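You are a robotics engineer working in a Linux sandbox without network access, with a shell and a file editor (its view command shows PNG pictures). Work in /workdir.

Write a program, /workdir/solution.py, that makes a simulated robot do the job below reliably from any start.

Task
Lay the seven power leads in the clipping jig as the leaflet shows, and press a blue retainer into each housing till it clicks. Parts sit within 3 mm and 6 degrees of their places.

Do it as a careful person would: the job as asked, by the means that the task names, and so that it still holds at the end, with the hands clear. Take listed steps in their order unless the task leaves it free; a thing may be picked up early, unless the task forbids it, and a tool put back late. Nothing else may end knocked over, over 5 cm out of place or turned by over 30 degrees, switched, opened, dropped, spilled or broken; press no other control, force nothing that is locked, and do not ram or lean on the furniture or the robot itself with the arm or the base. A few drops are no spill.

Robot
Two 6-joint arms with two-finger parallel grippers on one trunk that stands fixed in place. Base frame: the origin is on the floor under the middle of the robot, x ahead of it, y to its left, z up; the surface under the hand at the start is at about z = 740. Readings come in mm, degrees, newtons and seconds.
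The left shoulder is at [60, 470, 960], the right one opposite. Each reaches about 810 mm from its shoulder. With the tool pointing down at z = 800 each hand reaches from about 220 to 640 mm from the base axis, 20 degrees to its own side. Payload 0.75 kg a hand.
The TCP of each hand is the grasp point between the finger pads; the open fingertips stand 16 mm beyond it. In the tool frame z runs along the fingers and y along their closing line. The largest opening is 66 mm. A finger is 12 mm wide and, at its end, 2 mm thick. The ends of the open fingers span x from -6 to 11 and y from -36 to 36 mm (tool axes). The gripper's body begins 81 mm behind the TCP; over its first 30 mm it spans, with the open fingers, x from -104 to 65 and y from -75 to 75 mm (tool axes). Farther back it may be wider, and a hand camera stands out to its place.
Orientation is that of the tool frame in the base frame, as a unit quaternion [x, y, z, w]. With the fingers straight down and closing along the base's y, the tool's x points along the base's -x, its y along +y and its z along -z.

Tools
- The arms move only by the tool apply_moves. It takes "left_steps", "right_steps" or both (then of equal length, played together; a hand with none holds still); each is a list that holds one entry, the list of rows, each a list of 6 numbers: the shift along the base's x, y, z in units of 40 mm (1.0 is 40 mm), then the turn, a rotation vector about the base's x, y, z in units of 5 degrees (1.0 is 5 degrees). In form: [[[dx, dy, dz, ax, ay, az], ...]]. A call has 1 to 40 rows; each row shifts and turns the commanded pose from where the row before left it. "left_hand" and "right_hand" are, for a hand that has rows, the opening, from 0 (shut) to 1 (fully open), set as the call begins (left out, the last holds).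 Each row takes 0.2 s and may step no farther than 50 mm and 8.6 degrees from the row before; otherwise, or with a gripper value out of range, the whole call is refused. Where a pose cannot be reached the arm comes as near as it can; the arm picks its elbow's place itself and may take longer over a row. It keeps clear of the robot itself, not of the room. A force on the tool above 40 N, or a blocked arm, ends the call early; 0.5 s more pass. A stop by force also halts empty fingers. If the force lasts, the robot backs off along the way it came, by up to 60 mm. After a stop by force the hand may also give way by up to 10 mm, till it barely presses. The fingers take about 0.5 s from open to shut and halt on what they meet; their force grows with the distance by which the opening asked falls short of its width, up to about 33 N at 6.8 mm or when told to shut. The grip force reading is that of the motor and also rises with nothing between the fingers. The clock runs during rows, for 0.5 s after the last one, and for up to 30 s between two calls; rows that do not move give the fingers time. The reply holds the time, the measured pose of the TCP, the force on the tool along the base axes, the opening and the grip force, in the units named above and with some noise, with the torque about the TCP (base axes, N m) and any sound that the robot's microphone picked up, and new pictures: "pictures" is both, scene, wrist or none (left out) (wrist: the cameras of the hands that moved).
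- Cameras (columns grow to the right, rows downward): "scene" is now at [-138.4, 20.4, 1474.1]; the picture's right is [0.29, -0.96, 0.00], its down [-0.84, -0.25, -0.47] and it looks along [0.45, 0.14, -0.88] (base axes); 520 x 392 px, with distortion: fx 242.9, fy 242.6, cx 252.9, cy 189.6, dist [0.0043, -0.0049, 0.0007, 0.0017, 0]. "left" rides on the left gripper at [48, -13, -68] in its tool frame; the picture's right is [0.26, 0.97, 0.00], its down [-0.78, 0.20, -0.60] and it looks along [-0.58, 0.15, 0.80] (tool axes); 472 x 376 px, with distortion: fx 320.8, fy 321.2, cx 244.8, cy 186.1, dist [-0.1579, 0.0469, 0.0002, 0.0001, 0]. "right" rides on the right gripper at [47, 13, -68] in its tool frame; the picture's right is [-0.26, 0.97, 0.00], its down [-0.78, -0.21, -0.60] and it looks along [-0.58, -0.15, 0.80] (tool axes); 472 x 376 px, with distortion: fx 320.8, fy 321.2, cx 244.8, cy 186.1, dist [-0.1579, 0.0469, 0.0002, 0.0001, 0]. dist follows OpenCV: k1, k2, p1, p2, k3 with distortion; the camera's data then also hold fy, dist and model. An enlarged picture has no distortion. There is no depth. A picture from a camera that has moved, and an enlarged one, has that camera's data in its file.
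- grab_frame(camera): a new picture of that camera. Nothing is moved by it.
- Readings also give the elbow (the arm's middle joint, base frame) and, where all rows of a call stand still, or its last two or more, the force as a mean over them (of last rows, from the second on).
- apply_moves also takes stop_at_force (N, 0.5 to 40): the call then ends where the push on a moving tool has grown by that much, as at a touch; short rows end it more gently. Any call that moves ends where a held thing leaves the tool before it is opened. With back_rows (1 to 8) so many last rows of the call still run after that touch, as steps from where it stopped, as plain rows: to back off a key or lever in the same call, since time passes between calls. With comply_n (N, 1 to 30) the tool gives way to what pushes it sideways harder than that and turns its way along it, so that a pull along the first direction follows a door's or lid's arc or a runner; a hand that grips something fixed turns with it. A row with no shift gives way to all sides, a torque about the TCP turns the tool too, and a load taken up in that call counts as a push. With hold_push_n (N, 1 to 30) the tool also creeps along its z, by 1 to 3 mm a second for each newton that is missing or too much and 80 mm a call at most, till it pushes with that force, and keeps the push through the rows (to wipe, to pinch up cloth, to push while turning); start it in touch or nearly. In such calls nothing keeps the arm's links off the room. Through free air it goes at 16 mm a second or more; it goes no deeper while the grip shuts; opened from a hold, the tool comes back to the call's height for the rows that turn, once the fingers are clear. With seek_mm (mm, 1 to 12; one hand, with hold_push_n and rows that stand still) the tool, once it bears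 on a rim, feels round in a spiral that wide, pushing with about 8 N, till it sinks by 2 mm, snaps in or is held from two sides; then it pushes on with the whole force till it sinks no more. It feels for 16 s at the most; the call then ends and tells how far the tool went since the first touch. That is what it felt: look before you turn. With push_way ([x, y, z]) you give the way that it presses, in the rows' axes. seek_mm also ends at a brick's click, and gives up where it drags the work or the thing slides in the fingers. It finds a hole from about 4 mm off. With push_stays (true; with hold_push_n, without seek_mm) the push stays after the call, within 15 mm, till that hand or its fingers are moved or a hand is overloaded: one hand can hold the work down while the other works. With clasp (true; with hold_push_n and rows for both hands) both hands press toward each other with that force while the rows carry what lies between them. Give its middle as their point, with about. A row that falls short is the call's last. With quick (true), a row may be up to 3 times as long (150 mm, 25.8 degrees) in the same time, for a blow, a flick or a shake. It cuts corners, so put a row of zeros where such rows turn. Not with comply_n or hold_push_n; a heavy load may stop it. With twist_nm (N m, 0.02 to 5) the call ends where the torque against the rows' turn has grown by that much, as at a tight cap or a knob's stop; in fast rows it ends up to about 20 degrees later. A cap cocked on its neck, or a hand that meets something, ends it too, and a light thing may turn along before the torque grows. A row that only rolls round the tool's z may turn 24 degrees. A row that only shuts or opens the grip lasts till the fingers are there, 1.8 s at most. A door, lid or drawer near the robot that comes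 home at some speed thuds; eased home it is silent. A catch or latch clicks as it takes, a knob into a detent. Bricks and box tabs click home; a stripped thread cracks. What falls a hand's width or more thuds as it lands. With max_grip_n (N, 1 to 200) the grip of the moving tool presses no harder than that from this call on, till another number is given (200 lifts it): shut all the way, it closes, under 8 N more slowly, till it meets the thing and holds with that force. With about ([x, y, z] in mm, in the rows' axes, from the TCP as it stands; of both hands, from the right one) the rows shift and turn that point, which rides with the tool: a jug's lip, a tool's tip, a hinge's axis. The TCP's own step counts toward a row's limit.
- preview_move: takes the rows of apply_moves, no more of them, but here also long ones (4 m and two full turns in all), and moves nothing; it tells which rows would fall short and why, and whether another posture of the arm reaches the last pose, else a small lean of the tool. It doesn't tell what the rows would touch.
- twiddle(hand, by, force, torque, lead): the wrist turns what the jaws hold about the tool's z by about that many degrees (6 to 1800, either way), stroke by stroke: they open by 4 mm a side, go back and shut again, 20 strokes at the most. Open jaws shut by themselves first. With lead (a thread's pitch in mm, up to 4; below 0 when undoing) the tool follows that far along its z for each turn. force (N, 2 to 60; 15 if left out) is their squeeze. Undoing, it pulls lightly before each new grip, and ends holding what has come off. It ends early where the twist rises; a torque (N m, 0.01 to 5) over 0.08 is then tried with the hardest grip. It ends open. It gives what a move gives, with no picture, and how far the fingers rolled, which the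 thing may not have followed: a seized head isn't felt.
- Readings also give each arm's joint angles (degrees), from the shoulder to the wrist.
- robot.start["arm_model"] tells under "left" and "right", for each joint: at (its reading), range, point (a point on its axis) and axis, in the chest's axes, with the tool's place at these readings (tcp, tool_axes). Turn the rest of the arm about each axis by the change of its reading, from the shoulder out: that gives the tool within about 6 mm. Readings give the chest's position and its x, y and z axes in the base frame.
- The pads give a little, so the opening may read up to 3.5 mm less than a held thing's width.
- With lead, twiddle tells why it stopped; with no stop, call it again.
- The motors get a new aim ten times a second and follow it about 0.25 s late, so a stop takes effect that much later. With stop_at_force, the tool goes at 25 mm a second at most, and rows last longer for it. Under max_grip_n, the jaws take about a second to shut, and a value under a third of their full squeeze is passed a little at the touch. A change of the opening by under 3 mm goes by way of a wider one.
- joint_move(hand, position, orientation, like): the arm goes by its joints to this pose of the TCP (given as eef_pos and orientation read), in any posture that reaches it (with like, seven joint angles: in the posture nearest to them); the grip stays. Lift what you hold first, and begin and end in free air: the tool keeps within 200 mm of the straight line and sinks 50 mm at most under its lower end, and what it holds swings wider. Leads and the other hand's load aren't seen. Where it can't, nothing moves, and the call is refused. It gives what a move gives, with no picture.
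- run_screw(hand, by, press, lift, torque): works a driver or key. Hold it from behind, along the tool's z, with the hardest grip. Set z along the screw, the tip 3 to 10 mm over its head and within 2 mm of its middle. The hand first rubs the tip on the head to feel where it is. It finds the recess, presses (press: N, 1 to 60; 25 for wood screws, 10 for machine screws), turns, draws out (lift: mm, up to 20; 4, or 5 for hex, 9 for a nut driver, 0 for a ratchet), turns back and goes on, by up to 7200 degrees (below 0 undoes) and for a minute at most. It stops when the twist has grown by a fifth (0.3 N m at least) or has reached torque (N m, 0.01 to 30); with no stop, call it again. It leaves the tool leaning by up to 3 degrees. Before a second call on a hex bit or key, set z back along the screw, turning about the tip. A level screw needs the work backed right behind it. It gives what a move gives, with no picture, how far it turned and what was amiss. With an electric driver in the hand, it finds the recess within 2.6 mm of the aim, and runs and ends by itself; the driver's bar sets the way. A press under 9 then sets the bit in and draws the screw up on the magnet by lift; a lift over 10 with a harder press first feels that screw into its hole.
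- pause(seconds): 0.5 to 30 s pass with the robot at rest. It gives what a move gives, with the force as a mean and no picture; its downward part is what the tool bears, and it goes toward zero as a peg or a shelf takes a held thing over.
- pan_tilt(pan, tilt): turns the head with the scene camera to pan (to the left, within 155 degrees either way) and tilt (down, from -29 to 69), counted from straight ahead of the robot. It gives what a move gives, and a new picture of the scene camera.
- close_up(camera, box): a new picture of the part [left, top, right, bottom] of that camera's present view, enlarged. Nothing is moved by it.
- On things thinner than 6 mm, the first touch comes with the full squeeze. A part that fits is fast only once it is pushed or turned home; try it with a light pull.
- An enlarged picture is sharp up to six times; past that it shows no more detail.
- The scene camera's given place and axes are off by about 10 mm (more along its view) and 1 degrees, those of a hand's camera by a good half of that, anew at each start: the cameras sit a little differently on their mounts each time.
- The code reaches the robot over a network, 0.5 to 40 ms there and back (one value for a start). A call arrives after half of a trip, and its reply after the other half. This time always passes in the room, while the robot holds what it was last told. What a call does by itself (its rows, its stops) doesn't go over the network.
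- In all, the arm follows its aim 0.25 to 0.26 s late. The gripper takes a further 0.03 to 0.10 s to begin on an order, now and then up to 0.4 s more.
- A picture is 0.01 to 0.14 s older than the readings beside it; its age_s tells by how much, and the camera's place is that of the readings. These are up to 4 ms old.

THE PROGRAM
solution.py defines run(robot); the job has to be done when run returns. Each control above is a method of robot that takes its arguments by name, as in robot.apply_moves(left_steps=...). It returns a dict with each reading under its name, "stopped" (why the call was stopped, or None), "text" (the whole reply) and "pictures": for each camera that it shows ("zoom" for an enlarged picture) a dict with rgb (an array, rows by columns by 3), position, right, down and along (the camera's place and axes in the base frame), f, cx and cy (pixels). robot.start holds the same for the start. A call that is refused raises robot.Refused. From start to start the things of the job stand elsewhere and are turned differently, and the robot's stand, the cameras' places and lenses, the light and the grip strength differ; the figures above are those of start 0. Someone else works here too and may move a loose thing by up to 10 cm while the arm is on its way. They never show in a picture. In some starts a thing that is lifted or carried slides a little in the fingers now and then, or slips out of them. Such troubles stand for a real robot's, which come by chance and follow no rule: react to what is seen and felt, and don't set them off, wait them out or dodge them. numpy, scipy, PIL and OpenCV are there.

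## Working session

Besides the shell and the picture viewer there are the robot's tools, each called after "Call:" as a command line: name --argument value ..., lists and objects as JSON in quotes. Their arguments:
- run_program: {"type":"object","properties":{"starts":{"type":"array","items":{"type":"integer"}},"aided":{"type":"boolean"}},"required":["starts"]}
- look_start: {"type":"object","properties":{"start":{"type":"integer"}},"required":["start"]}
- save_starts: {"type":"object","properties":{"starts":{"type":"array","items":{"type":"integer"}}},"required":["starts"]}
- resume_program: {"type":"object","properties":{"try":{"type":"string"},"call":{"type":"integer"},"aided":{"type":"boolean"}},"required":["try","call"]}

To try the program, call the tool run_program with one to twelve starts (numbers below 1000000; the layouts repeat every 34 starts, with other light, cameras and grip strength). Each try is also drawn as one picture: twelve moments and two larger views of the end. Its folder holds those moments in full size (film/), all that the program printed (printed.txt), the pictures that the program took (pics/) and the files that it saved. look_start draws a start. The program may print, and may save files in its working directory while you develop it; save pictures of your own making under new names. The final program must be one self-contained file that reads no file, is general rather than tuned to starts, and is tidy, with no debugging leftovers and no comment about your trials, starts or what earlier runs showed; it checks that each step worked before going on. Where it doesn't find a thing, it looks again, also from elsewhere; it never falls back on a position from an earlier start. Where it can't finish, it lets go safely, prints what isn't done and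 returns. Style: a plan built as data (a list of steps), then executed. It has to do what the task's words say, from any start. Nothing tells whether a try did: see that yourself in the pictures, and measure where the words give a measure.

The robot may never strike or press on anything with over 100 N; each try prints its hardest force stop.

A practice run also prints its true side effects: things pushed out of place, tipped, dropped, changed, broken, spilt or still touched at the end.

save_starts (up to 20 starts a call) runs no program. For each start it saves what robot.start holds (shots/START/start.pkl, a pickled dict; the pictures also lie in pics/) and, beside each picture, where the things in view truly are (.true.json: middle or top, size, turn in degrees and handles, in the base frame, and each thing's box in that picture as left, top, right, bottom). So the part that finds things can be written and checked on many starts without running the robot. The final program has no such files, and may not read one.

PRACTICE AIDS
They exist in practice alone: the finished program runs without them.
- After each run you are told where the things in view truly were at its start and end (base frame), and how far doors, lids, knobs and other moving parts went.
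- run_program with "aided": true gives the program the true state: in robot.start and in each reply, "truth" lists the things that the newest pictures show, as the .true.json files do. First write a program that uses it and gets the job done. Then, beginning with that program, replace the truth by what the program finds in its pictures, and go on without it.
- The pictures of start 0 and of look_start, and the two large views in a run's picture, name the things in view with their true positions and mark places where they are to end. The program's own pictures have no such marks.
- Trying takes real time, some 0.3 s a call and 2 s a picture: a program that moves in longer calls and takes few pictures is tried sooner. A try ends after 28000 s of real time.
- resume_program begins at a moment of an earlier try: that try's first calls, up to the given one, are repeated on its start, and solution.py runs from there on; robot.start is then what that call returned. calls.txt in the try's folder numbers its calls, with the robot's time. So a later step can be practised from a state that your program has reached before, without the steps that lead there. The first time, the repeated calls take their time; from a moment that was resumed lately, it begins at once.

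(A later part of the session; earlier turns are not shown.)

Call:
run_program --starts '[4,9,11,12,14,15,16,17,18,19]'

```text
start 4: the program ran to its end; ended at 605 s after 555 calls; force stops 0; side effects: none; picture: runs/022_start4/film.png
truly, at the start (base frame, mm): power lead middle [601.0, 354.0, 750.0], turned -71.0 degrees; power lead middle [492.0, 364.0, 750.0], turned -73.0 degrees; power lead middle [628.0, 455.0, 750.0], turned -101.0 degrees; power lead middle [521.0, -32.0, 750.0], turned -89.0 degrees; power lead middle [412.0, -93.0, 750.0], turned -107.0 degrees; power lead middle [647.0, -72.0, 750.0], turned -95.0 degrees; power lead middle [413.0, -163.0, 750.0], turned -69.0 degrees; power lead retainer middle [346.0, 221.0, 754.0], turned -96.0 degrees; power lead retainer middle [339.0, 182.0, 754.0], turned -101.0 degrees; power lead retainer middle [332.0, 142.0, 754.0], turned -97.0 degrees; power lead retainer middle [326.0, 103.0, 754.0], turned -100.0 degrees; power lead retainer middle [319.0, 63.0, 754.0], turned -97.0 degrees; power lead retainer middle [312.0, 24.0, 754.0], turned -98.0 degrees; power lead retainer middle [305.0, -14.0, 754.0], turned -106.0 degrees; retainer rest middle [325.0, 104.0, 745.0], turned -100.0 degrees; pink lead small plug middle [401.0, 514.0, 746.0], turned -90.0 degrees
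truly, at the end (base frame, mm): power lead middle [527.0, 185.0, 758.0], turned -90.0 degrees; power lead middle [527.0, 225.0, 758.0], turned -90.0 degrees; power lead middle [527.0, 265.0, 758.0], turned -90.0 degrees; power lead middle [527.0, 145.0, 758.0], turned -90.0 degrees; power lead middle [527.0, 65.0, 758.0], turned -90.0 degrees; power lead middle [527.0, 105.0, 758.0], turned -90.0 degrees; power lead middle [527.0, 25.0, 758.0], turned -90.0 degrees; power lead retainer middle [522.0, 185.0, 758.0], turned -90.0 degrees; power lead retainer middle [522.0, 145.0, 758.0], turned -90.0 degrees; power lead retainer middle [522.0, 105.0, 759.0], turned -90.0 degrees; power lead retainer middle [522.0, 65.0, 759.0], turned -90.0 degrees; power lead retainer middle [522.0, 25.0, 759.0], turned -90.0 degrees; pink test lead middle [348.0, 532.0, 743.0]; pink lead small plug middle [401.0, 514.0, 746.0], turned -90.0 degrees; orange lead small plug middle [401.0, 593.0, 746.0], turned -90.0 degrees; pink lead large plug middle [450.0, 544.0, 747.0], turned -90.0 degrees
.0 clip 1 call 553
 600.0 clip 2 call 553
 600.0 clip 3 call 553
 602.4   mv l tip [ -71.9 -117.5   82.1] err [ 1.7 -1.6  2.1] b [-0.2  0.4 -0.7] F [ 6. -6. -5.] w 52.6
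 604.5 left errors [-1.41  3.78  0.5  -0.01  0.03  0.12  0.35  0.12  0.17 -1.41 -0.99 -0.23 -0.11  0.08  0.21  0.18  2.86  1.19 -0.87 -0.38 -0.25 -0.03]
 604.5 right errors [ 1.54 -2.31 -1.27 -0.01 -0.12 -0.48 -1.07 -0.04 -0.5   0.66  2.28 -0.16 -0.1   0.    0.79 -1.24  3.25  3.39  7.35  1.06 -1.21  0.01]
============================================================================================================================================================================================================================================================================================================================================================================================================================================================================================================================================================================================================================================================================================================================================================================================================================================================================================================================================================================================================================================================================================================================================================================================================================================================================================================================================================================================================================================================================================================================================================================================================================================================================================================================================================================================================================================================================================================================================================================================================================================================
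 604.5 END [3, 3, 3, 3, 3, 3, 3] calls 555

start 9: the program ran to its end; ended at 623 s after 582 calls; force stops 0; side effects: none; picture: runs/022_start9/film.png
truly, at the start (base frame, mm): power lead middle [386.0, 337.0, 750.0], turned -88.0 degrees; power lead middle [379.0, 393.0, 750.0], turned -118.0 degrees; power lead middle [581.0, 321.0, 750.0], turned -86.0 degrees; power lead middle [420.0, -40.0, 750.0], turned -71.0 degrees; power lead middle [420.0, -99.0, 750.0], turned -72.0 degrees; power lead middle [606.0, -111.0, 750.0], turned -94.0 degrees; power lead middle [465.0, -167.0, 750.0], turned -88.0 degrees; power lead retainer middle [294.0, 227.0, 754.0], turned -92.0 degrees; power lead retainer middle [290.0, 188.0, 754.0], turned -96.0 degrees; power lead retainer middle [286.0, 148.0, 754.0], turned -93.0 degrees; power lead retainer middle [283.0, 108.0, 754.0], turned -95.0 degrees; power lead retainer middle [279.0, 68.0, 754.0], turned -93.0 degrees; power lead retainer middle [275.0, 28.0, 754.0], turned -94.0 degrees; power lead retainer middle [271.0, -10.0, 754.0], turned -102.0 degrees; retainer rest middle [282.0, 108.0, 745.0], turned -96.0 degrees; pink lead small plug middle [351.0, 514.0, 746.0], turned -90.0 degrees
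truly, at the end (base frame, mm): power lead middle [477.0, 225.0, 758.0], turned -90.0 degrees; power lead middle [477.0, 265.0, 758.0], turned -90.0 degrees; power lead middle [477.0, 185.0, 758.0], turned -90.0 degrees; power lead middle [476.0, 145.0, 758.0], turned -90.0 degrees; power lead middle [476.0, 105.0, 758.0], turned -87.0 degrees; power lead middle [477.0, 65.0, 758.0], turned -90.0 degrees; power lead middle [477.0, 25.0, 758.0], turned -90.0 degrees; power lead retainer middle [472.0, 185.0, 758.0], turned -90.0 degrees; power lead retainer middle [471.0, 145.0, 758.0], turned -90.0 degrees; power lead retainer middle [471.0, 105.0, 759.0], turned -87.0 degrees; power lead retainer middle [472.0, 65.0, 759.0], turned -90.0 degrees; power lead retainer middle [472.0, 25.0, 758.0], turned -90.0 degrees; pink lead small plug middle [351.0, 514.0, 746.0], turned -90.0 degrees; pink test lead middle [298.0, 532.0, 743.0]; pink lead large plug middle [400.0, 544.0, 747.0], turned -90.0 degrees; orange lead small plug middle [351.0, 593.0, 746.0], turned -90.0 degrees
18.5 clip 3 call 580
 620.8   mv l tip [ -56.2 -107.2   80.2] err [-0.   1.   0.2] b [ 0.3 -0.1  0.8] F [ 1. -2. -5.] w 52.9
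 622.7 left errors [-13.15  -9.69  -0.79   0.07  -0.12   0.17  -0.42   0.2   -0.3    0.33  -0.39   2.07   0.    -0.05  -0.02   0.01   3.3    0.15  -0.03   0.03  -0.47   0.12]
 622.7 right errors [-14.01 -10.45   0.71  -0.03  -0.01  -0.2    0.07  -0.07   0.55  -0.7   -0.45  -3.39   0.06  -0.     0.04   0.21   2.16  -0.31   0.74  -0.09  -0.05  -0.24]
============================================================================================================================================================================================================================================================================================================================================================================================================================================================================================================================================================================================================================================================================================================================================================================================================================================================================================================================================================================================================================================================================================================================================================================================================================================================================================================================================================================================================================================================================================================================================================================================================================================================================================================================================================================================================================================================================================================================================================================================================================================================
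 622.7 END [3, 3, 3, 3, 3, 3, 3] calls 582

start 11: the program ran to its end; ended at 1260 s after 1337 calls; force stops 0; side effects: none; picture: runs/022_start11/film.png
truly, at the start (base frame, mm): power lead middle [556.0, 361.0, 750.0], turned -98.0 degrees; power lead middle [428.0, 441.0, 750.0], turned -119.0 degrees; power lead middle [620.0, 426.0, 750.0], turned -77.0 degrees; power lead middle [505.0, 15.0, 750.0], turned -94.0 degrees; power lead middle [463.0, -69.0, 750.0], turned -77.0 degrees; power lead middle [582.0, -64.0, 750.0], turned -119.0 degrees; power lead middle [478.0, -116.0, 750.0], turned -86.0 degrees; power lead retainer middle [292.0, 353.0, 754.0], turned -74.0 degrees; power lead retainer middle [300.0, 314.0, 754.0], turned -78.0 degrees; power lead retainer middle [309.0, 275.0, 754.0], turned -74.0 degrees; power lead retainer middle [318.0, 236.0, 754.0], turned -77.0 degrees; power lead retainer middle [327.0, 197.0, 754.0], turned -74.0 degrees; power lead retainer middle [335.0, 158.0, 754.0], turned -75.0 degrees; power lead retainer middle [344.0, 120.0, 754.0], turned -83.0 degrees; retainer rest middle [317.0, 236.0, 745.0], turned -77.0 degrees; pink lead small plug middle [401.0, 564.0, 746.0], turned -90.0 degrees
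truly, at the end (base frame, mm): power lead middle [527.0, 235.0, 758.0], turned -90.0 degrees; power lead middle [527.0, 75.0, 758.0], turned -90.0 degrees; power lead middle [527.0, 195.0, 758.0], turned -90.0 degrees; power lead middle [527.0, 275.0, 758.0], turned -90.0 degrees; power lead middle [463.0, -69.0, 750.0], turned -77.0 degrees; power lead middle [582.0, -64.0, 750.0], turned -119.0 degrees; power lead middle [478.0, -116.0, 750.0], turned -86.0 degrees; power lead retainer middle [293.0, 348.0, 754.0], turned -74.0 degrees; power lead retainer middle [522.0, 275.0, 759.0], turned -90.0 degrees; power lead retainer middle [522.0, 235.0, 759.0], turned -90.0 degrees; power lead retainer middle [522.0, 195.0, 759.0], turned -90.0 degrees; power lead retainer middle [328.0, 193.0, 754.0], turned -74.0 degrees; power lead retainer middle [542.0, 135.0, 759.0], turned -88.0 degrees; pink test lead middle [348.0, 582.0, 743.0]; pink lead small plug middle [401.0, 564.0, 746.0], turned -90.0 degrees; pink lead large plug middle [450.0, 594.0, 747.0], turned -90.0 degrees
 done: nest 1 from the right lacks its lead and retainer
not done: nest 3 from the right lacks its retainer
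not done: nest 4 from the right lacks its lead and retainer
1260.3 left errors [ 3.86 23.36  0.69  0.03  0.01 -0.65  0.04  0.44  0.06  0.95  1.23 -3.38 -0.1   0.18  0.36  0.29  1.03  1.23 -1.44 -0.22 -0.51 -0.28]
1260.3 right errors [-1.2  -2.63  0.06 -0.   -0.   -0.36 -0.59  0.02  0.44 -1.5   2.84  1.42 -0.25  0.    0.34  0.08  0.58 -1.27  1.63 -0.45  0.01  0.12]
============================================================================================================================================================================================================================================================================================================================================================================================================================================================================================================================================================================================================================================================================================================================================================================================================================================================================================================================================================================================================================================================================================================================================================================================================================================================================================================================================================================================================================================================================================================================================================================================================================================================================================================================================================================================================================================================================================================================================================================================================================================================
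1260.3 END [0, 3, 1, 0, 3, 3, 3] calls 1337

start 12: the program ran to its end; ended at 593 s after 536 calls; force stops 0; side effects: none; picture: runs/022_start12/film.png
truly, at the start (base frame, mm): power lead middle [516.0, 185.0, 750.0], turned -101.0 degrees; power lead middle [510.0, 239.0, 750.0], turned -102.0 degrees; power lead middle [585.0, 296.0, 750.0], turned -117.0 degrees; power lead middle [619.0, -201.0, 750.0], turned -104.0 degrees; power lead middle [521.0, -218.0, 750.0], turned -78.0 degrees; power lead middle [479.0, -286.0, 750.0], turned -95.0 degrees; power lead middle [407.0, -331.0, 750.0], turned -89.0 degrees; power lead retainer middle [290.0, 223.0, 754.0], turned -80.0 degrees; power lead retainer middle [294.0, 184.0, 754.0], turned -85.0 degrees; power lead retainer middle [298.0, 144.0, 754.0], turned -81.0 degrees; power lead retainer middle [302.0, 104.0, 754.0], turned -84.0 degrees; power lead retainer middle [307.0, 64.0, 754.0], turned -81.0 degrees; power lead retainer middle [311.0, 24.0, 754.0], turned -82.0 degrees; power lead retainer middle [315.0, -14.0, 754.0], turned -90.0 degrees; retainer rest middle [302.0, 104.0, 745.0], turned -84.0 degrees; pink lead small plug middle [401.0, 364.0, 746.0], turned -90.0 degrees
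truly, at the end (base frame, mm): power lead middle [527.0, 35.0, 758.0], turned -90.0 degrees; power lead middle [527.0, 75.0, 758.0], turned -90.0 degrees; power lead middle [527.0, 115.0, 758.0], turned -90.0 degrees; power lead middle [526.0, -45.0, 758.0], turned -91.0 degrees; power lead middle [527.0, -85.0, 758.0], turned -90.0 degrees; power lead middle [527.0, -125.0, 758.0], turned -90.0 degrees; power lead middle [527.0, -5.0, 758.0], turned -90.0 degrees; power lead retainer middle [522.0, 115.0, 759.0], turned -90.0 degrees; power lead retainer middle [522.0, 75.0, 759.0], turned -90.0 degrees; power lead retainer middle [522.0, 35.0, 758.0], turned -90.0 degrees; orange test lead middle [348.0, 461.0, 743.0]; green test lead middle [348.0, 540.0, 743.0]; orange lead small plug middle [401.0, 443.0, 746.0], turned -90.0 degrees; green lead small plug middle [401.0, 522.0, 746.0], turned -90.0 degrees; pink test lead middle [348.0, 382.0, 743.0]; orange lead large plug middle [450.0, 473.0, 747.0], turned -90.0 degrees
call 534
 589.1 clip -3 call 534
 591.5   mv l tip [-73.2 133.3  80.7] err [0.6 0.3 0.7] b [0. 0. 0.] F [ 3. -2. -4.] w 52.9
 593.2 left errors [-16.32  -6.9   -1.67  -0.03  -0.04   0.45  -0.43   0.    -0.28  -0.55  -0.25  -1.13   0.09   0.13  -0.02   0.18   1.37   0.43   0.96   0.21   0.14  -0.07]
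 593.2 right errors [-21.06  -7.85  -0.42   0.01  -0.02   0.04   0.52   0.18  -0.26  -1.71  -1.31  -1.6    0.01  -0.06   0.07   0.55   3.04  -1.27   0.8    0.17  -0.08  -0.07]
============================================================================================================================================================================================================================================================================================================================================================================================================================================================================================================================================================================================================================================================================================================================================================================================================================================================================================================================================================================================================================================================================================================================================================================================================================================================================================================================================================================================================================================================================================================================================================================================================================================================================================================================================================================================================================================================================================================================================================================================================================================================
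 593.2 END [3, 3, 3, 3, 3, 3, 3] calls 536

start 14: the program ran to its end; ended at 647 s after 601 calls; force stops 0; side effects: none; picture: runs/022_start14/film.png
truly, at the start (base frame, mm): power lead middle [537.0, 307.0, 750.0], turned -90.0 degrees; power lead middle [403.0, 353.0, 750.0], turned -80.0 degrees; power lead middle [591.0, 419.0, 750.0], turned -88.0 degrees; power lead middle [530.0, -15.0, 750.0], turned -90.0 degrees; power lead middle [451.0, -80.0, 750.0], turned -79.0 degrees; power lead middle [545.0, -84.0, 750.0], turned -56.0 degrees; power lead middle [427.0, -179.0, 750.0], turned -74.0 degrees; power lead retainer middle [238.0, 176.0, 754.0], turned -74.0 degrees; power lead retainer middle [246.0, 138.0, 754.0], turned -79.0 degrees; power lead retainer middle [255.0, 98.0, 754.0], turned -75.0 degrees; power lead retainer middle [263.0, 59.0, 754.0], turned -77.0 degrees; power lead retainer middle [272.0, 20.0, 754.0], turned -75.0 degrees; power lead retainer middle [281.0, -19.0, 754.0], turned -76.0 degrees; power lead retainer middle [289.0, -57.0, 754.0], turned -84.0 degrees; retainer rest middle [263.0, 59.0, 745.0], turned -78.0 degrees; pink lead small plug middle [351.0, 514.0, 746.0], turned -90.0 degrees
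truly, at the end (base frame, mm): power lead middle [477.0, 185.0, 758.0], turned -90.0 degrees; power lead middle [477.0, 225.0, 758.0], turned -90.0 degrees; power lead middle [477.0, 265.0, 758.0], turned -90.0 degrees; power lead middle [477.0, 145.0, 758.0], turned -90.0 degrees; power lead middle [477.0, 105.0, 758.0], turned -90.0 degrees; power lead middle [477.0, 25.0, 758.0], turned -90.0 degrees; power lead middle [477.0, 65.0, 758.0], turned -90.0 degrees; power lead retainer middle [472.0, 185.0, 758.0], turned -90.0 degrees; power lead retainer middle [472.0, 145.0, 758.0], turned -90.0 degrees; power lead retainer middle [472.0, 105.0, 758.0], turned -90.0 degrees; power lead retainer middle [472.0, 65.0, 759.0], turned -90.0 degrees; power lead retainer middle [472.0, 25.0, 758.0], turned -90.0 degrees; pink lead small plug middle [351.0, 514.0, 746.0], turned -90.0 degrees; pink test lead middle [298.0, 532.0, 743.0]; pink lead large plug middle [400.0, 544.0, 747.0], turned -90.0 degrees; orange lead small plug middle [351.0, 593.0, 746.0], turned -90.0 degrees
.8 clip 1 call 599
 642.8 clip 2 call 599
 642.8 clip 3 call 599
 645.1   mv l tip [ -73.7 -107.5   80.5] err [ 0.1 -0.5  0.5] b [-0.3  0.2 -0. ] F [ 3. -2. -5.] w 52.8
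 646.9 left errors [12.35 -0.38  1.01  0.09 -0.06 -0.36 -0.11  0.27  0.11 -0.02 -1.73  2.03 -0.01 -0.11  0.07 -0.1   3.25  0.23 -0.65 -0.24 -0.33  0.17]
 646.9 right errors [ 3.74  4.63  0.14  0.01  0.02 -0.03 -0.01 -0.27  0.53 -2.05 -1.2   0.27 -0.02 -0.   -0.03  0.16  0.28  0.49  2.12 -0.12  0.36  0.03]
============================================================================================================================================================================================================================================================================================================================================================================================================================================================================================================================================================================================================================================================================================================================================================================================================================================================================================================================================================================================================================================================================================================================================================================================================================================================================================================================================================================================================================================================================================================================================================================================================================================================================================================================================================================================================================================================================================================================================================================================================================================================
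 646.9 END [3, 3, 3, 3, 3, 3, 3] calls 601

start 15: the program ran to its end; ended at 618 s after 564 calls; force stops 0; side effects: none; picture: runs/022_start15/film.png
truly, at the start (base frame, mm): power lead middle [619.0, 221.0, 750.0], turned -119.0 degrees; power lead middle [608.0, 341.0, 750.0], turned -83.0 degrees; power lead middle [644.0, 401.0, 750.0], turned -115.0 degrees; power lead middle [603.0, -95.0, 750.0], turned -76.0 degrees; power lead middle [405.0, -154.0, 750.0], turned -94.0 degrees; power lead middle [575.0, -154.0, 750.0], turned -80.0 degrees; power lead middle [415.0, -211.0, 750.0], turned -110.0 degrees; power lead retainer middle [347.0, 340.0, 754.0], turned -98.0 degrees; power lead retainer middle [340.0, 301.0, 754.0], turned -102.0 degrees; power lead retainer middle [332.0, 262.0, 754.0], turned -99.0 degrees; power lead retainer middle [324.0, 223.0, 754.0], turned -101.0 degrees; power lead retainer middle [316.0, 183.0, 754.0], turned -98.0 degrees; power lead retainer middle [308.0, 144.0, 754.0], turned -100.0 degrees; power lead retainer middle [301.0, 106.0, 754.0], turned -107.0 degrees; retainer rest middle [323.0, 223.0, 745.0], turned -101.0 degrees; pink lead small plug middle [401.0, 464.0, 746.0], turned -90.0 degrees
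truly, at the end (base frame, mm): power lead middle [527.0, 135.0, 758.0], turned -90.0 degrees; power lead middle [527.0, 176.0, 758.0], turned -91.0 degrees; power lead middle [527.0, 215.0, 758.0], turned -90.0 degrees; power lead middle [527.0, 95.0, 758.0], turned -90.0 degrees; power lead middle [527.0, 15.0, 758.0], turned -90.0 degrees; power lead middle [527.0, 55.0, 758.0], turned -90.0 degrees; power lead middle [527.0, -25.0, 758.0], turned -90.0 degrees; power lead retainer middle [522.0, 176.0, 758.0], turned -91.0 degrees; power lead retainer middle [522.0, 135.0, 758.0], turned -90.0 degrees; power lead retainer middle [522.0, 95.0, 759.0], turned -90.0 degrees; power lead retainer middle [522.0, 55.0, 759.0], turned -90.0 degrees; power lead retainer middle [522.0, -25.0, 758.0], turned -90.0 degrees; power lead retainer middle [522.0, 15.0, 758.0], turned -90.0 degrees; pink test lead middle [348.0, 482.0, 743.0]; pink lead small plug middle [401.0, 464.0, 746.0], turned -90.0 degrees; orange test lead middle [348.0, 561.0, 743.0]
562
 613.5 clip 3 call 562
 615.9   mv r tip [ -74.3 -138.2   82.4] err [ 0.3 -0.   2.4] b [0. 0. 0.] F [ 4.  4. -4.] w 53.0
 618.0 left errors [-19.99  -4.06  -0.95  -0.04  -0.01   0.28  -0.45  -0.13  -0.02  -0.69   0.61  -1.59   0.01   0.06  -0.06  -0.07   4.56  -1.07  -0.47  -0.1   -0.54  -0.11]
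 618.0 right errors [-29.92  -9.87   0.72  -0.02   0.01  -0.63  -0.03   0.14   0.48   0.84  -1.65  -1.6   -0.07   0.03  -0.3    0.5    1.14  -2.1   -1.88   0.1   -0.72  -0.13]
============================================================================================================================================================================================================================================================================================================================================================================================================================================================================================================================================================================================================================================================================================================================================================================================================================================================================================================================================================================================================================================================================================================================================================================================================================================================================================================================================================================================================================================================================================================================================================================================================================================================================================================================================================================================================================================================================================================================================================================================================================================================
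 618.0 END [3, 3, 3, 3, 3, 3, 3] calls 564

start 16: the program ran to its end; ended at 551 s after 522 calls; force stops 0; side effects: none; picture: runs/022_start16/film.png
truly, at the start (base frame, mm): power lead middle [446.0, 210.0, 750.0], turned -117.0 degrees; power lead middle [530.0, 258.0, 750.0], turned -115.0 degrees; power lead middle [458.0, 354.0, 750.0], turned -95.0 degrees; power lead middle [538.0, -120.0, 750.0], turned -69.0 degrees; power lead middle [555.0, -198.0, 750.0], turned -91.0 degrees; power lead middle [593.0, -249.0, 750.0], turned -62.0 degrees; power lead middle [406.0, -255.0, 750.0], turned -84.0 degrees; power lead retainer middle [321.0, 171.0, 754.0], turned -88.0 degrees; power lead retainer middle [320.0, 132.0, 754.0], turned -93.0 degrees; power lead retainer middle [318.0, 91.0, 754.0], turned -89.0 degrees; power lead retainer middle [317.0, 52.0, 754.0], turned -92.0 degrees; power lead retainer middle [315.0, 11.0, 754.0], turned -89.0 degrees; power lead retainer middle [314.0, -29.0, 754.0], turned -90.0 degrees; power lead retainer middle [313.0, -67.0, 754.0], turned -98.0 degrees; retainer rest middle [316.0, 52.0, 745.0], turned -92.0 degrees; pink lead small plug middle [351.0, 414.0, 746.0], turned -90.0 degrees
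truly, at the end (base frame, mm): power lead middle [477.0, 85.0, 758.0], turned -90.0 degrees; power lead middle [477.0, 125.0, 758.0], turned -90.0 degrees; power lead middle [477.0, 165.0, 758.0], turned -91.0 degrees; power lead middle [477.0, 5.0, 758.0], turned -90.0 degrees; power lead middle [476.0, -35.0, 758.0], turned -89.0 degrees; power lead middle [476.0, -75.0, 758.0], turned -89.0 degrees; power lead middle [477.0, 45.0, 758.0], turned -90.0 degrees; power lead retainer middle [472.0, 165.0, 758.0], turned -91.0 degrees; power lead retainer middle [472.0, 125.0, 759.0], turned -90.0 degrees; power lead retainer middle [472.0, 85.0, 758.0], turned -90.0 degrees; power lead retainer middle [472.0, 45.0, 758.0], turned -90.0 degrees; power lead retainer middle [472.0, 5.0, 758.0], turned -90.0 degrees; power lead retainer middle [471.0, -35.0, 758.0], turned -89.0 degrees; power lead retainer middle [471.0, -75.0, 759.0], turned -89.0 degrees; orange lead small plug middle [351.0, 493.0, 746.0], turned -90.0 degrees; orange test lead middle [298.0, 511.0, 743.0]
l 520
 546.5 clip 2 call 520
 546.5 clip 3 call 520
 548.8   mv r tip [ -68.6 -135.7   81.3] err [1.  0.5 1.3] b [0. 0. 0.] F [ 1.  3. -6.] w 53.0
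 550.6 left errors [-9.67 -2.62 -0.25 -0.01 -0.01  0.6   0.54  0.11 -0.19 -0.8  -1.17  0.58 -0.07  0.07 -0.19  0.34  2.19  1.02  0.12  0.05 -0.03 -0.02]
 550.6 right errors [  5.69 -11.66   0.19   0.01   0.01   0.09  -0.67  -0.31  -0.07   5.1    0.43  -2.29  -0.11   0.07   0.21   0.33   1.57   0.75   0.96  -0.21   0.48  -0.15]
============================================================================================================================================================================================================================================================================================================================================================================================================================================================================================================================================================================================================================================================================================================================================================================================================================================================================================================================================================================================================================================================================================================================================================================================================================================================================================================================================================================================================================================================================================================================================================================================================================================================================================================================================================================================================================================================================================================================================================================================================================================================
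 550.6 END [3, 3, 3, 3, 3, 3, 3] calls 522

start 17: the program ran to its end; ended at 567 s after 525 calls; force stops 0; side effects: none; picture: runs/022_start17/film.png
truly, at the start (base frame, mm): power lead middle [532.0, 150.0, 750.0], turned -126.0 degrees; power lead middle [344.0, 265.0, 750.0], turned -95.0 degrees; power lead middle [547.0, 256.0, 750.0], turned -85.0 degrees; power lead middle [546.0, -173.0, 750.0], turned -86.0 degrees; power lead middle [496.0, -220.0, 750.0], turned -92.0 degrees; power lead middle [569.0, -291.0, 750.0], turned -108.0 degrees; power lead middle [369.0, -260.0, 750.0], turned -75.0 degrees; power lead retainer middle [285.0, 5.0, 754.0], turned -89.0 degrees; power lead retainer middle [283.0, -34.0, 754.0], turned -93.0 degrees; power lead retainer middle [281.0, -75.0, 754.0], turned -90.0 degrees; power lead retainer middle [280.0, -114.0, 754.0], turned -92.0 degrees; power lead retainer middle [278.0, -155.0, 754.0], turned -90.0 degrees; power lead retainer middle [276.0, -194.0, 754.0], turned -91.0 degrees; power lead retainer middle [275.0, -233.0, 754.0], turned -98.0 degrees; retainer rest middle [279.0, -114.0, 745.0], turned -92.0 degrees; pink lead small plug middle [351.0, 364.0, 746.0], turned -90.0 degrees
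truly, at the end (base frame, mm): power lead middle [477.0, 35.0, 758.0], turned -90.0 degrees; power lead middle [477.0, 115.0, 758.0], turned -90.0 degrees; power lead middle [477.0, 75.0, 758.0], turned -90.0 degrees; power lead middle [477.0, -5.0, 758.0], turned -90.0 degrees; power lead middle [477.0, -45.0, 758.0], turned -90.0 degrees; power lead middle [477.0, -125.0, 758.0], turned -90.0 degrees; power lead middle [477.0, -85.0, 758.0], turned -90.0 degrees; power lead retainer middle [472.0, 115.0, 759.0], turned -90.0 degrees; power lead retainer middle [472.0, 75.0, 759.0], turned -90.0 degrees; power lead retainer middle [472.0, 35.0, 758.0], turned -90.0 degrees; power lead retainer middle [472.0, -5.0, 758.0], turned -90.0 degrees; power lead retainer middle [472.0, -45.0, 759.0], turned -90.0 degrees; power lead retainer middle [472.0, -85.0, 759.0], turned -90.0 degrees; power lead retainer middle [472.0, -125.0, 759.0], turned -90.0 degrees; orange lead small plug middle [351.0, 443.0, 746.0], turned -90.0 degrees; orange test lead middle [298.0, 461.0, 743.0]
23
 563.2 clip 2 call 523
 563.2 clip 3 call 523
 565.5   mv r tip [ -80.7 -133.9   80.6] err [-0.2 -0.5  0.6] b [0. 0. 0.] F [ 0. -0. -6.] w 52.8
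 567.2 left errors [-17.64  14.27  -0.02  -0.01  -0.     0.35   0.41   0.05  -0.19  -1.98  -0.93   2.06  -0.06   0.09   0.05   0.13   3.24   0.56  -0.52   0.09  -0.33   0.14]
 567.2 right errors [-9.8  13.67 -0.02 -0.03 -0.04  0.04  0.89  0.48 -0.36 -2.08  1.74  0.57 -0.07  0.07  0.09  0.29  2.34 -0.73 -0.16  0.12 -0.48  0.06]
============================================================================================================================================================================================================================================================================================================================================================================================================================================================================================================================================================================================================================================================================================================================================================================================================================================================================================================================================================================================================================================================================================================================================================================================================================================================================================================================================================================================================================================================================================================================================================================================================================================================================================================================================================================================================================================================================================================================================================================================================================================================
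 567.2 END [3, 3, 3, 3, 3, 3, 3] calls 525

start 18: the program ran to its end; ended at 578 s after 543 calls; force stops 0; side effects: none; picture: runs/022_start18/film.png
truly, at the start (base frame, mm): power lead middle [495.0, 218.0, 750.0], turned -110.0 degrees; power lead middle [420.0, 300.0, 750.0], turned -99.0 degrees; power lead middle [466.0, 358.0, 750.0], turned -91.0 degrees; power lead middle [475.0, -142.0, 750.0], turned -88.0 degrees; power lead middle [391.0, -191.0, 750.0], turned -101.0 degrees; power lead middle [496.0, -217.0, 750.0], turned -90.0 degrees; power lead middle [364.0, -269.0, 750.0], turned -120.0 degrees; power lead retainer middle [270.0, 107.0, 754.0], turned -94.0 degrees; power lead retainer middle [265.0, 68.0, 754.0], turned -99.0 degrees; power lead retainer middle [259.0, 28.0, 754.0], turned -95.0 degrees; power lead retainer middle [254.0, -11.0, 754.0], turned -98.0 degrees; power lead retainer middle [248.0, -51.0, 754.0], turned -95.0 degrees; power lead retainer middle [243.0, -91.0, 754.0], turned -96.0 degrees; power lead retainer middle [238.0, -129.0, 754.0], turned -104.0 degrees; retainer rest middle [253.0, -11.0, 745.0], turned -98.0 degrees; leaflet middle [689.0, -19.0, 873.0], turned -85.0 degrees
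truly, at the end (base frame, mm): power lead middle [477.0, 85.0, 758.0], turned -90.0 degrees; power lead middle [477.0, 125.0, 758.0], turned -91.0 degrees; power lead middle [477.0, 165.0, 758.0], turned -90.0 degrees; power lead middle [477.0, 45.0, 758.0], turned -90.0 degrees; power lead middle [476.0, 5.0, 758.0], turned -90.0 degrees; power lead middle [477.0, -35.0, 758.0], turned -90.0 degrees; power lead middle [477.0, -75.0, 758.0], turned -90.0 degrees; power lead retainer middle [472.0, 165.0, 758.0], turned -90.0 degrees; power lead retainer middle [472.0, 45.0, 759.0], turned -90.0 degrees; power lead retainer middle [472.0, 125.0, 759.0], turned -91.0 degrees; power lead retainer middle [472.0, 85.0, 759.0], turned -90.0 degrees; power lead retainer middle [471.0, 5.0, 758.0], turned -90.0 degrees; power lead retainer middle [472.0, -35.0, 758.0], turned -90.0 degrees; power lead retainer middle [472.0, -75.0, 759.0], turned -90.0 degrees; orange lead small plug middle [351.0, 493.0, 746.0], turned -90.0 degrees; orange test lead middle [298.0, 511.0, 743.0]
541
 574.2 clip 3 call 541
 576.5   mv r tip [ -64.8 -133.5   79.7] err [-0.3  0.3 -0.3] b [0. 0. 0.] F [ 1.  0. -5.] w 52.8
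 578.2 left errors [-25.88   1.64   0.77  -0.     0.03  -0.1   -1.08   0.02   0.22   3.57   1.05   1.06  -0.04   0.01  -0.19   0.22   3.99   1.03   0.14   0.02  -0.18   0.08]
 578.2 right errors [-33.58   4.21  -0.45   0.04   0.04  -0.26   1.45   0.2   -0.45  -3.56  -0.83   1.2   -0.09  -0.02  -0.01   0.35   3.73   1.44   1.22  -0.01   0.14   0.09]
============================================================================================================================================================================================================================================================================================================================================================================================================================================================================================================================================================================================================================================================================================================================================================================================================================================================================================================================================================================================================================================================================================================================================================================================================================================================================================================================================================================================================================================================================================================================================================================================================================================================================================================================================================================================================================================================================================================================================================================================================================================================
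 578.2 END [3, 3, 3, 3, 3, 3, 3] calls 543

start 19: the program ran to its end; ended at 550 s after 522 calls; force stops 0; side effects: none; picture: runs/022_start19/film.png
truly, at the start (base frame, mm): power lead middle [544.0, 271.0, 750.0], turned -60.0 degrees; power lead middle [380.0, 273.0, 750.0], turned -64.0 degrees; power lead middle [434.0, 357.0, 750.0], turned -53.0 degrees; power lead middle [564.0, -124.0, 750.0], turned -79.0 degrees; power lead middle [416.0, -124.0, 750.0], turned -75.0 degrees; power lead middle [617.0, -225.0, 750.0], turned -93.0 degrees; power lead middle [370.0, -239.0, 750.0], turned -90.0 degrees; power lead retainer middle [291.0, 117.0, 754.0], turned -100.0 degrees; power lead retainer middle [282.0, 79.0, 754.0], turned -105.0 degrees; power lead retainer middle [272.0, 39.0, 754.0], turned -101.0 degrees; power lead retainer middle [263.0, 1.0, 754.0], turned -104.0 degrees; power lead retainer middle [253.0, -38.0, 754.0], turned -101.0 degrees; power lead retainer middle [244.0, -77.0, 754.0], turned -102.0 degrees; power lead retainer middle [235.0, -115.0, 754.0], turned -110.0 degrees; retainer rest middle [263.0, 1.0, 745.0], turned -104.0 degrees; pink lead small plug middle [351.0, 414.0, 746.0], turned -90.0 degrees
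truly, at the end (base frame, mm): power lead middle [476.0, 85.0, 759.0], turned -90.0 degrees; power lead middle [477.0, 125.0, 758.0], turned -90.0 degrees; power lead middle [477.0, 165.0, 758.0], turned -90.0 degrees; power lead middle [476.0, 5.0, 758.0], turned -91.0 degrees; power lead middle [477.0, 45.0, 758.0], turned -90.0 degrees; power lead middle [477.0, -35.0, 758.0], turned -90.0 degrees; power lead middle [476.0, -75.0, 758.0], turned -89.0 degrees; power lead retainer middle [472.0, 165.0, 759.0], turned -90.0 degrees; power lead retainer middle [471.0, 5.0, 759.0], turned -91.0 degrees; power lead retainer middle [472.0, 125.0, 758.0], turned -90.0 degrees; power lead retainer middle [472.0, 45.0, 758.0], turned -90.0 degrees; power lead retainer middle [471.0, 85.0, 759.0], turned -90.0 degrees; power lead retainer middle [472.0, -35.0, 759.0], turned -90.0 degrees; power lead retainer middle [471.0, -75.0, 758.0], turned -89.0 degrees; orange lead small plug middle [351.0, 493.0, 746.0], turned -90.0 degrees; orange test lead middle [298.0, 511.0, 743.0]
520
 546.4 clip 3 call 520
 548.6   mv r tip [ -82.1 -136.5   80.7] err [-0.1 -0.3  0.7] b [0. 0. 0.] F [ 1.  1. -6.] w 53.0
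 550.3 left errors [-27.92  -6.29  -1.28  -0.08   0.04   0.29  -0.87  -0.15  -0.19   0.89  -0.28   0.53  -0.03   0.01   0.08   0.18   4.44   0.33   0.16   0.14   0.07   0.06]
 550.3 right errors [-30.27  -7.33   0.03   0.01   0.02  -0.45   0.47   0.09  -0.12  -1.86   0.22  -0.54  -0.06  -0.01   0.2    0.04   3.35   1.55   0.22   0.06   0.16  -0.03]
============================================================================================================================================================================================================================================================================================================================================================================================================================================================================================================================================================================================================================================================================================================================================================================================================================================================================================================================================================================================================================================================================================================================================================================================================================================================================================================================================================================================================================================================================================================================================================================================================================================================================================================================================================================================================================================================================================================================================================================================================================================================
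 550.3 END [3, 3, 3, 3, 3, 3, 3] calls 522
```

```bash
cd /workdir; ls; ls dev dev/src runs | head -100; wc -l dev/src/*; cat dev/ev.sh
```

```text
dev
pics
runs
shots
solution.py
start0
dev:
build.sh
calfing.py
calshape.py
calshape2.py
dbg.py
e1.py
e2.py
ed.py
ev.sh
hooks.py
kin.py
lagfit.py
lagplot.py
lib0.py
mont.py
plot.py
replay.py
shapes.py
src
src_v1
src_v2
src_v3
src_v4
stiff.py
t_scene.py
t_survey.py
t_wrist.py
top.py
vis.py
x_short.py

dev/src:
1_geometry.py
2_pictures.py
3_finding.py
4_arm.py
5_ways.py
6_job.py

runs:
002_start0
003_start0
004_start0
005_start0
006_start0
007_start0
008_start10
008_start14
008_start17
008_start5
008_start7
008_start8
009_start5
010_start5
011_start14
012_start5
013_start5
014_start5
015_start5
016_start0
016_start13
016_start5
016_start6
017_start6
018_start13
019_start0
019_start13
019_start5
020_start0
020_start13
020_start5
020_start6
021_start1
021_start10
021_start14
021_start2
021_start3
021_start4
021_start7
021_start8
022_start11
022_start12
022_start14
022_start15
022_start16
022_start17
022_start18
022_start19
022_start4
022_start9
  188 dev/src/1_geometry.py
  148 dev/src/2_pictures.py
  167 dev/src/3_finding.py
  374 dev/src/4_arm.py
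   90 dev/src/5_ways.py
  469 dev/src/6_job.py
 1436 total
#!/bin/bash
# events of runs: ev.sh RUNNUMBER [max lines]
for d in /workdir/runs/$1_*; do echo "== $(basename $d) snaps $(grep -c 'heard snap' $d/printed.txt) relays $(grep -c RELAY $d/printed.txt)"; grep -E '^[a-z_]+: |!!|EXPECTED| press |False|Trace|Error|not done' $d/printed.txt | grep -v 'heard snap' | cut -c1-150 | head -${2:-14}; done
```

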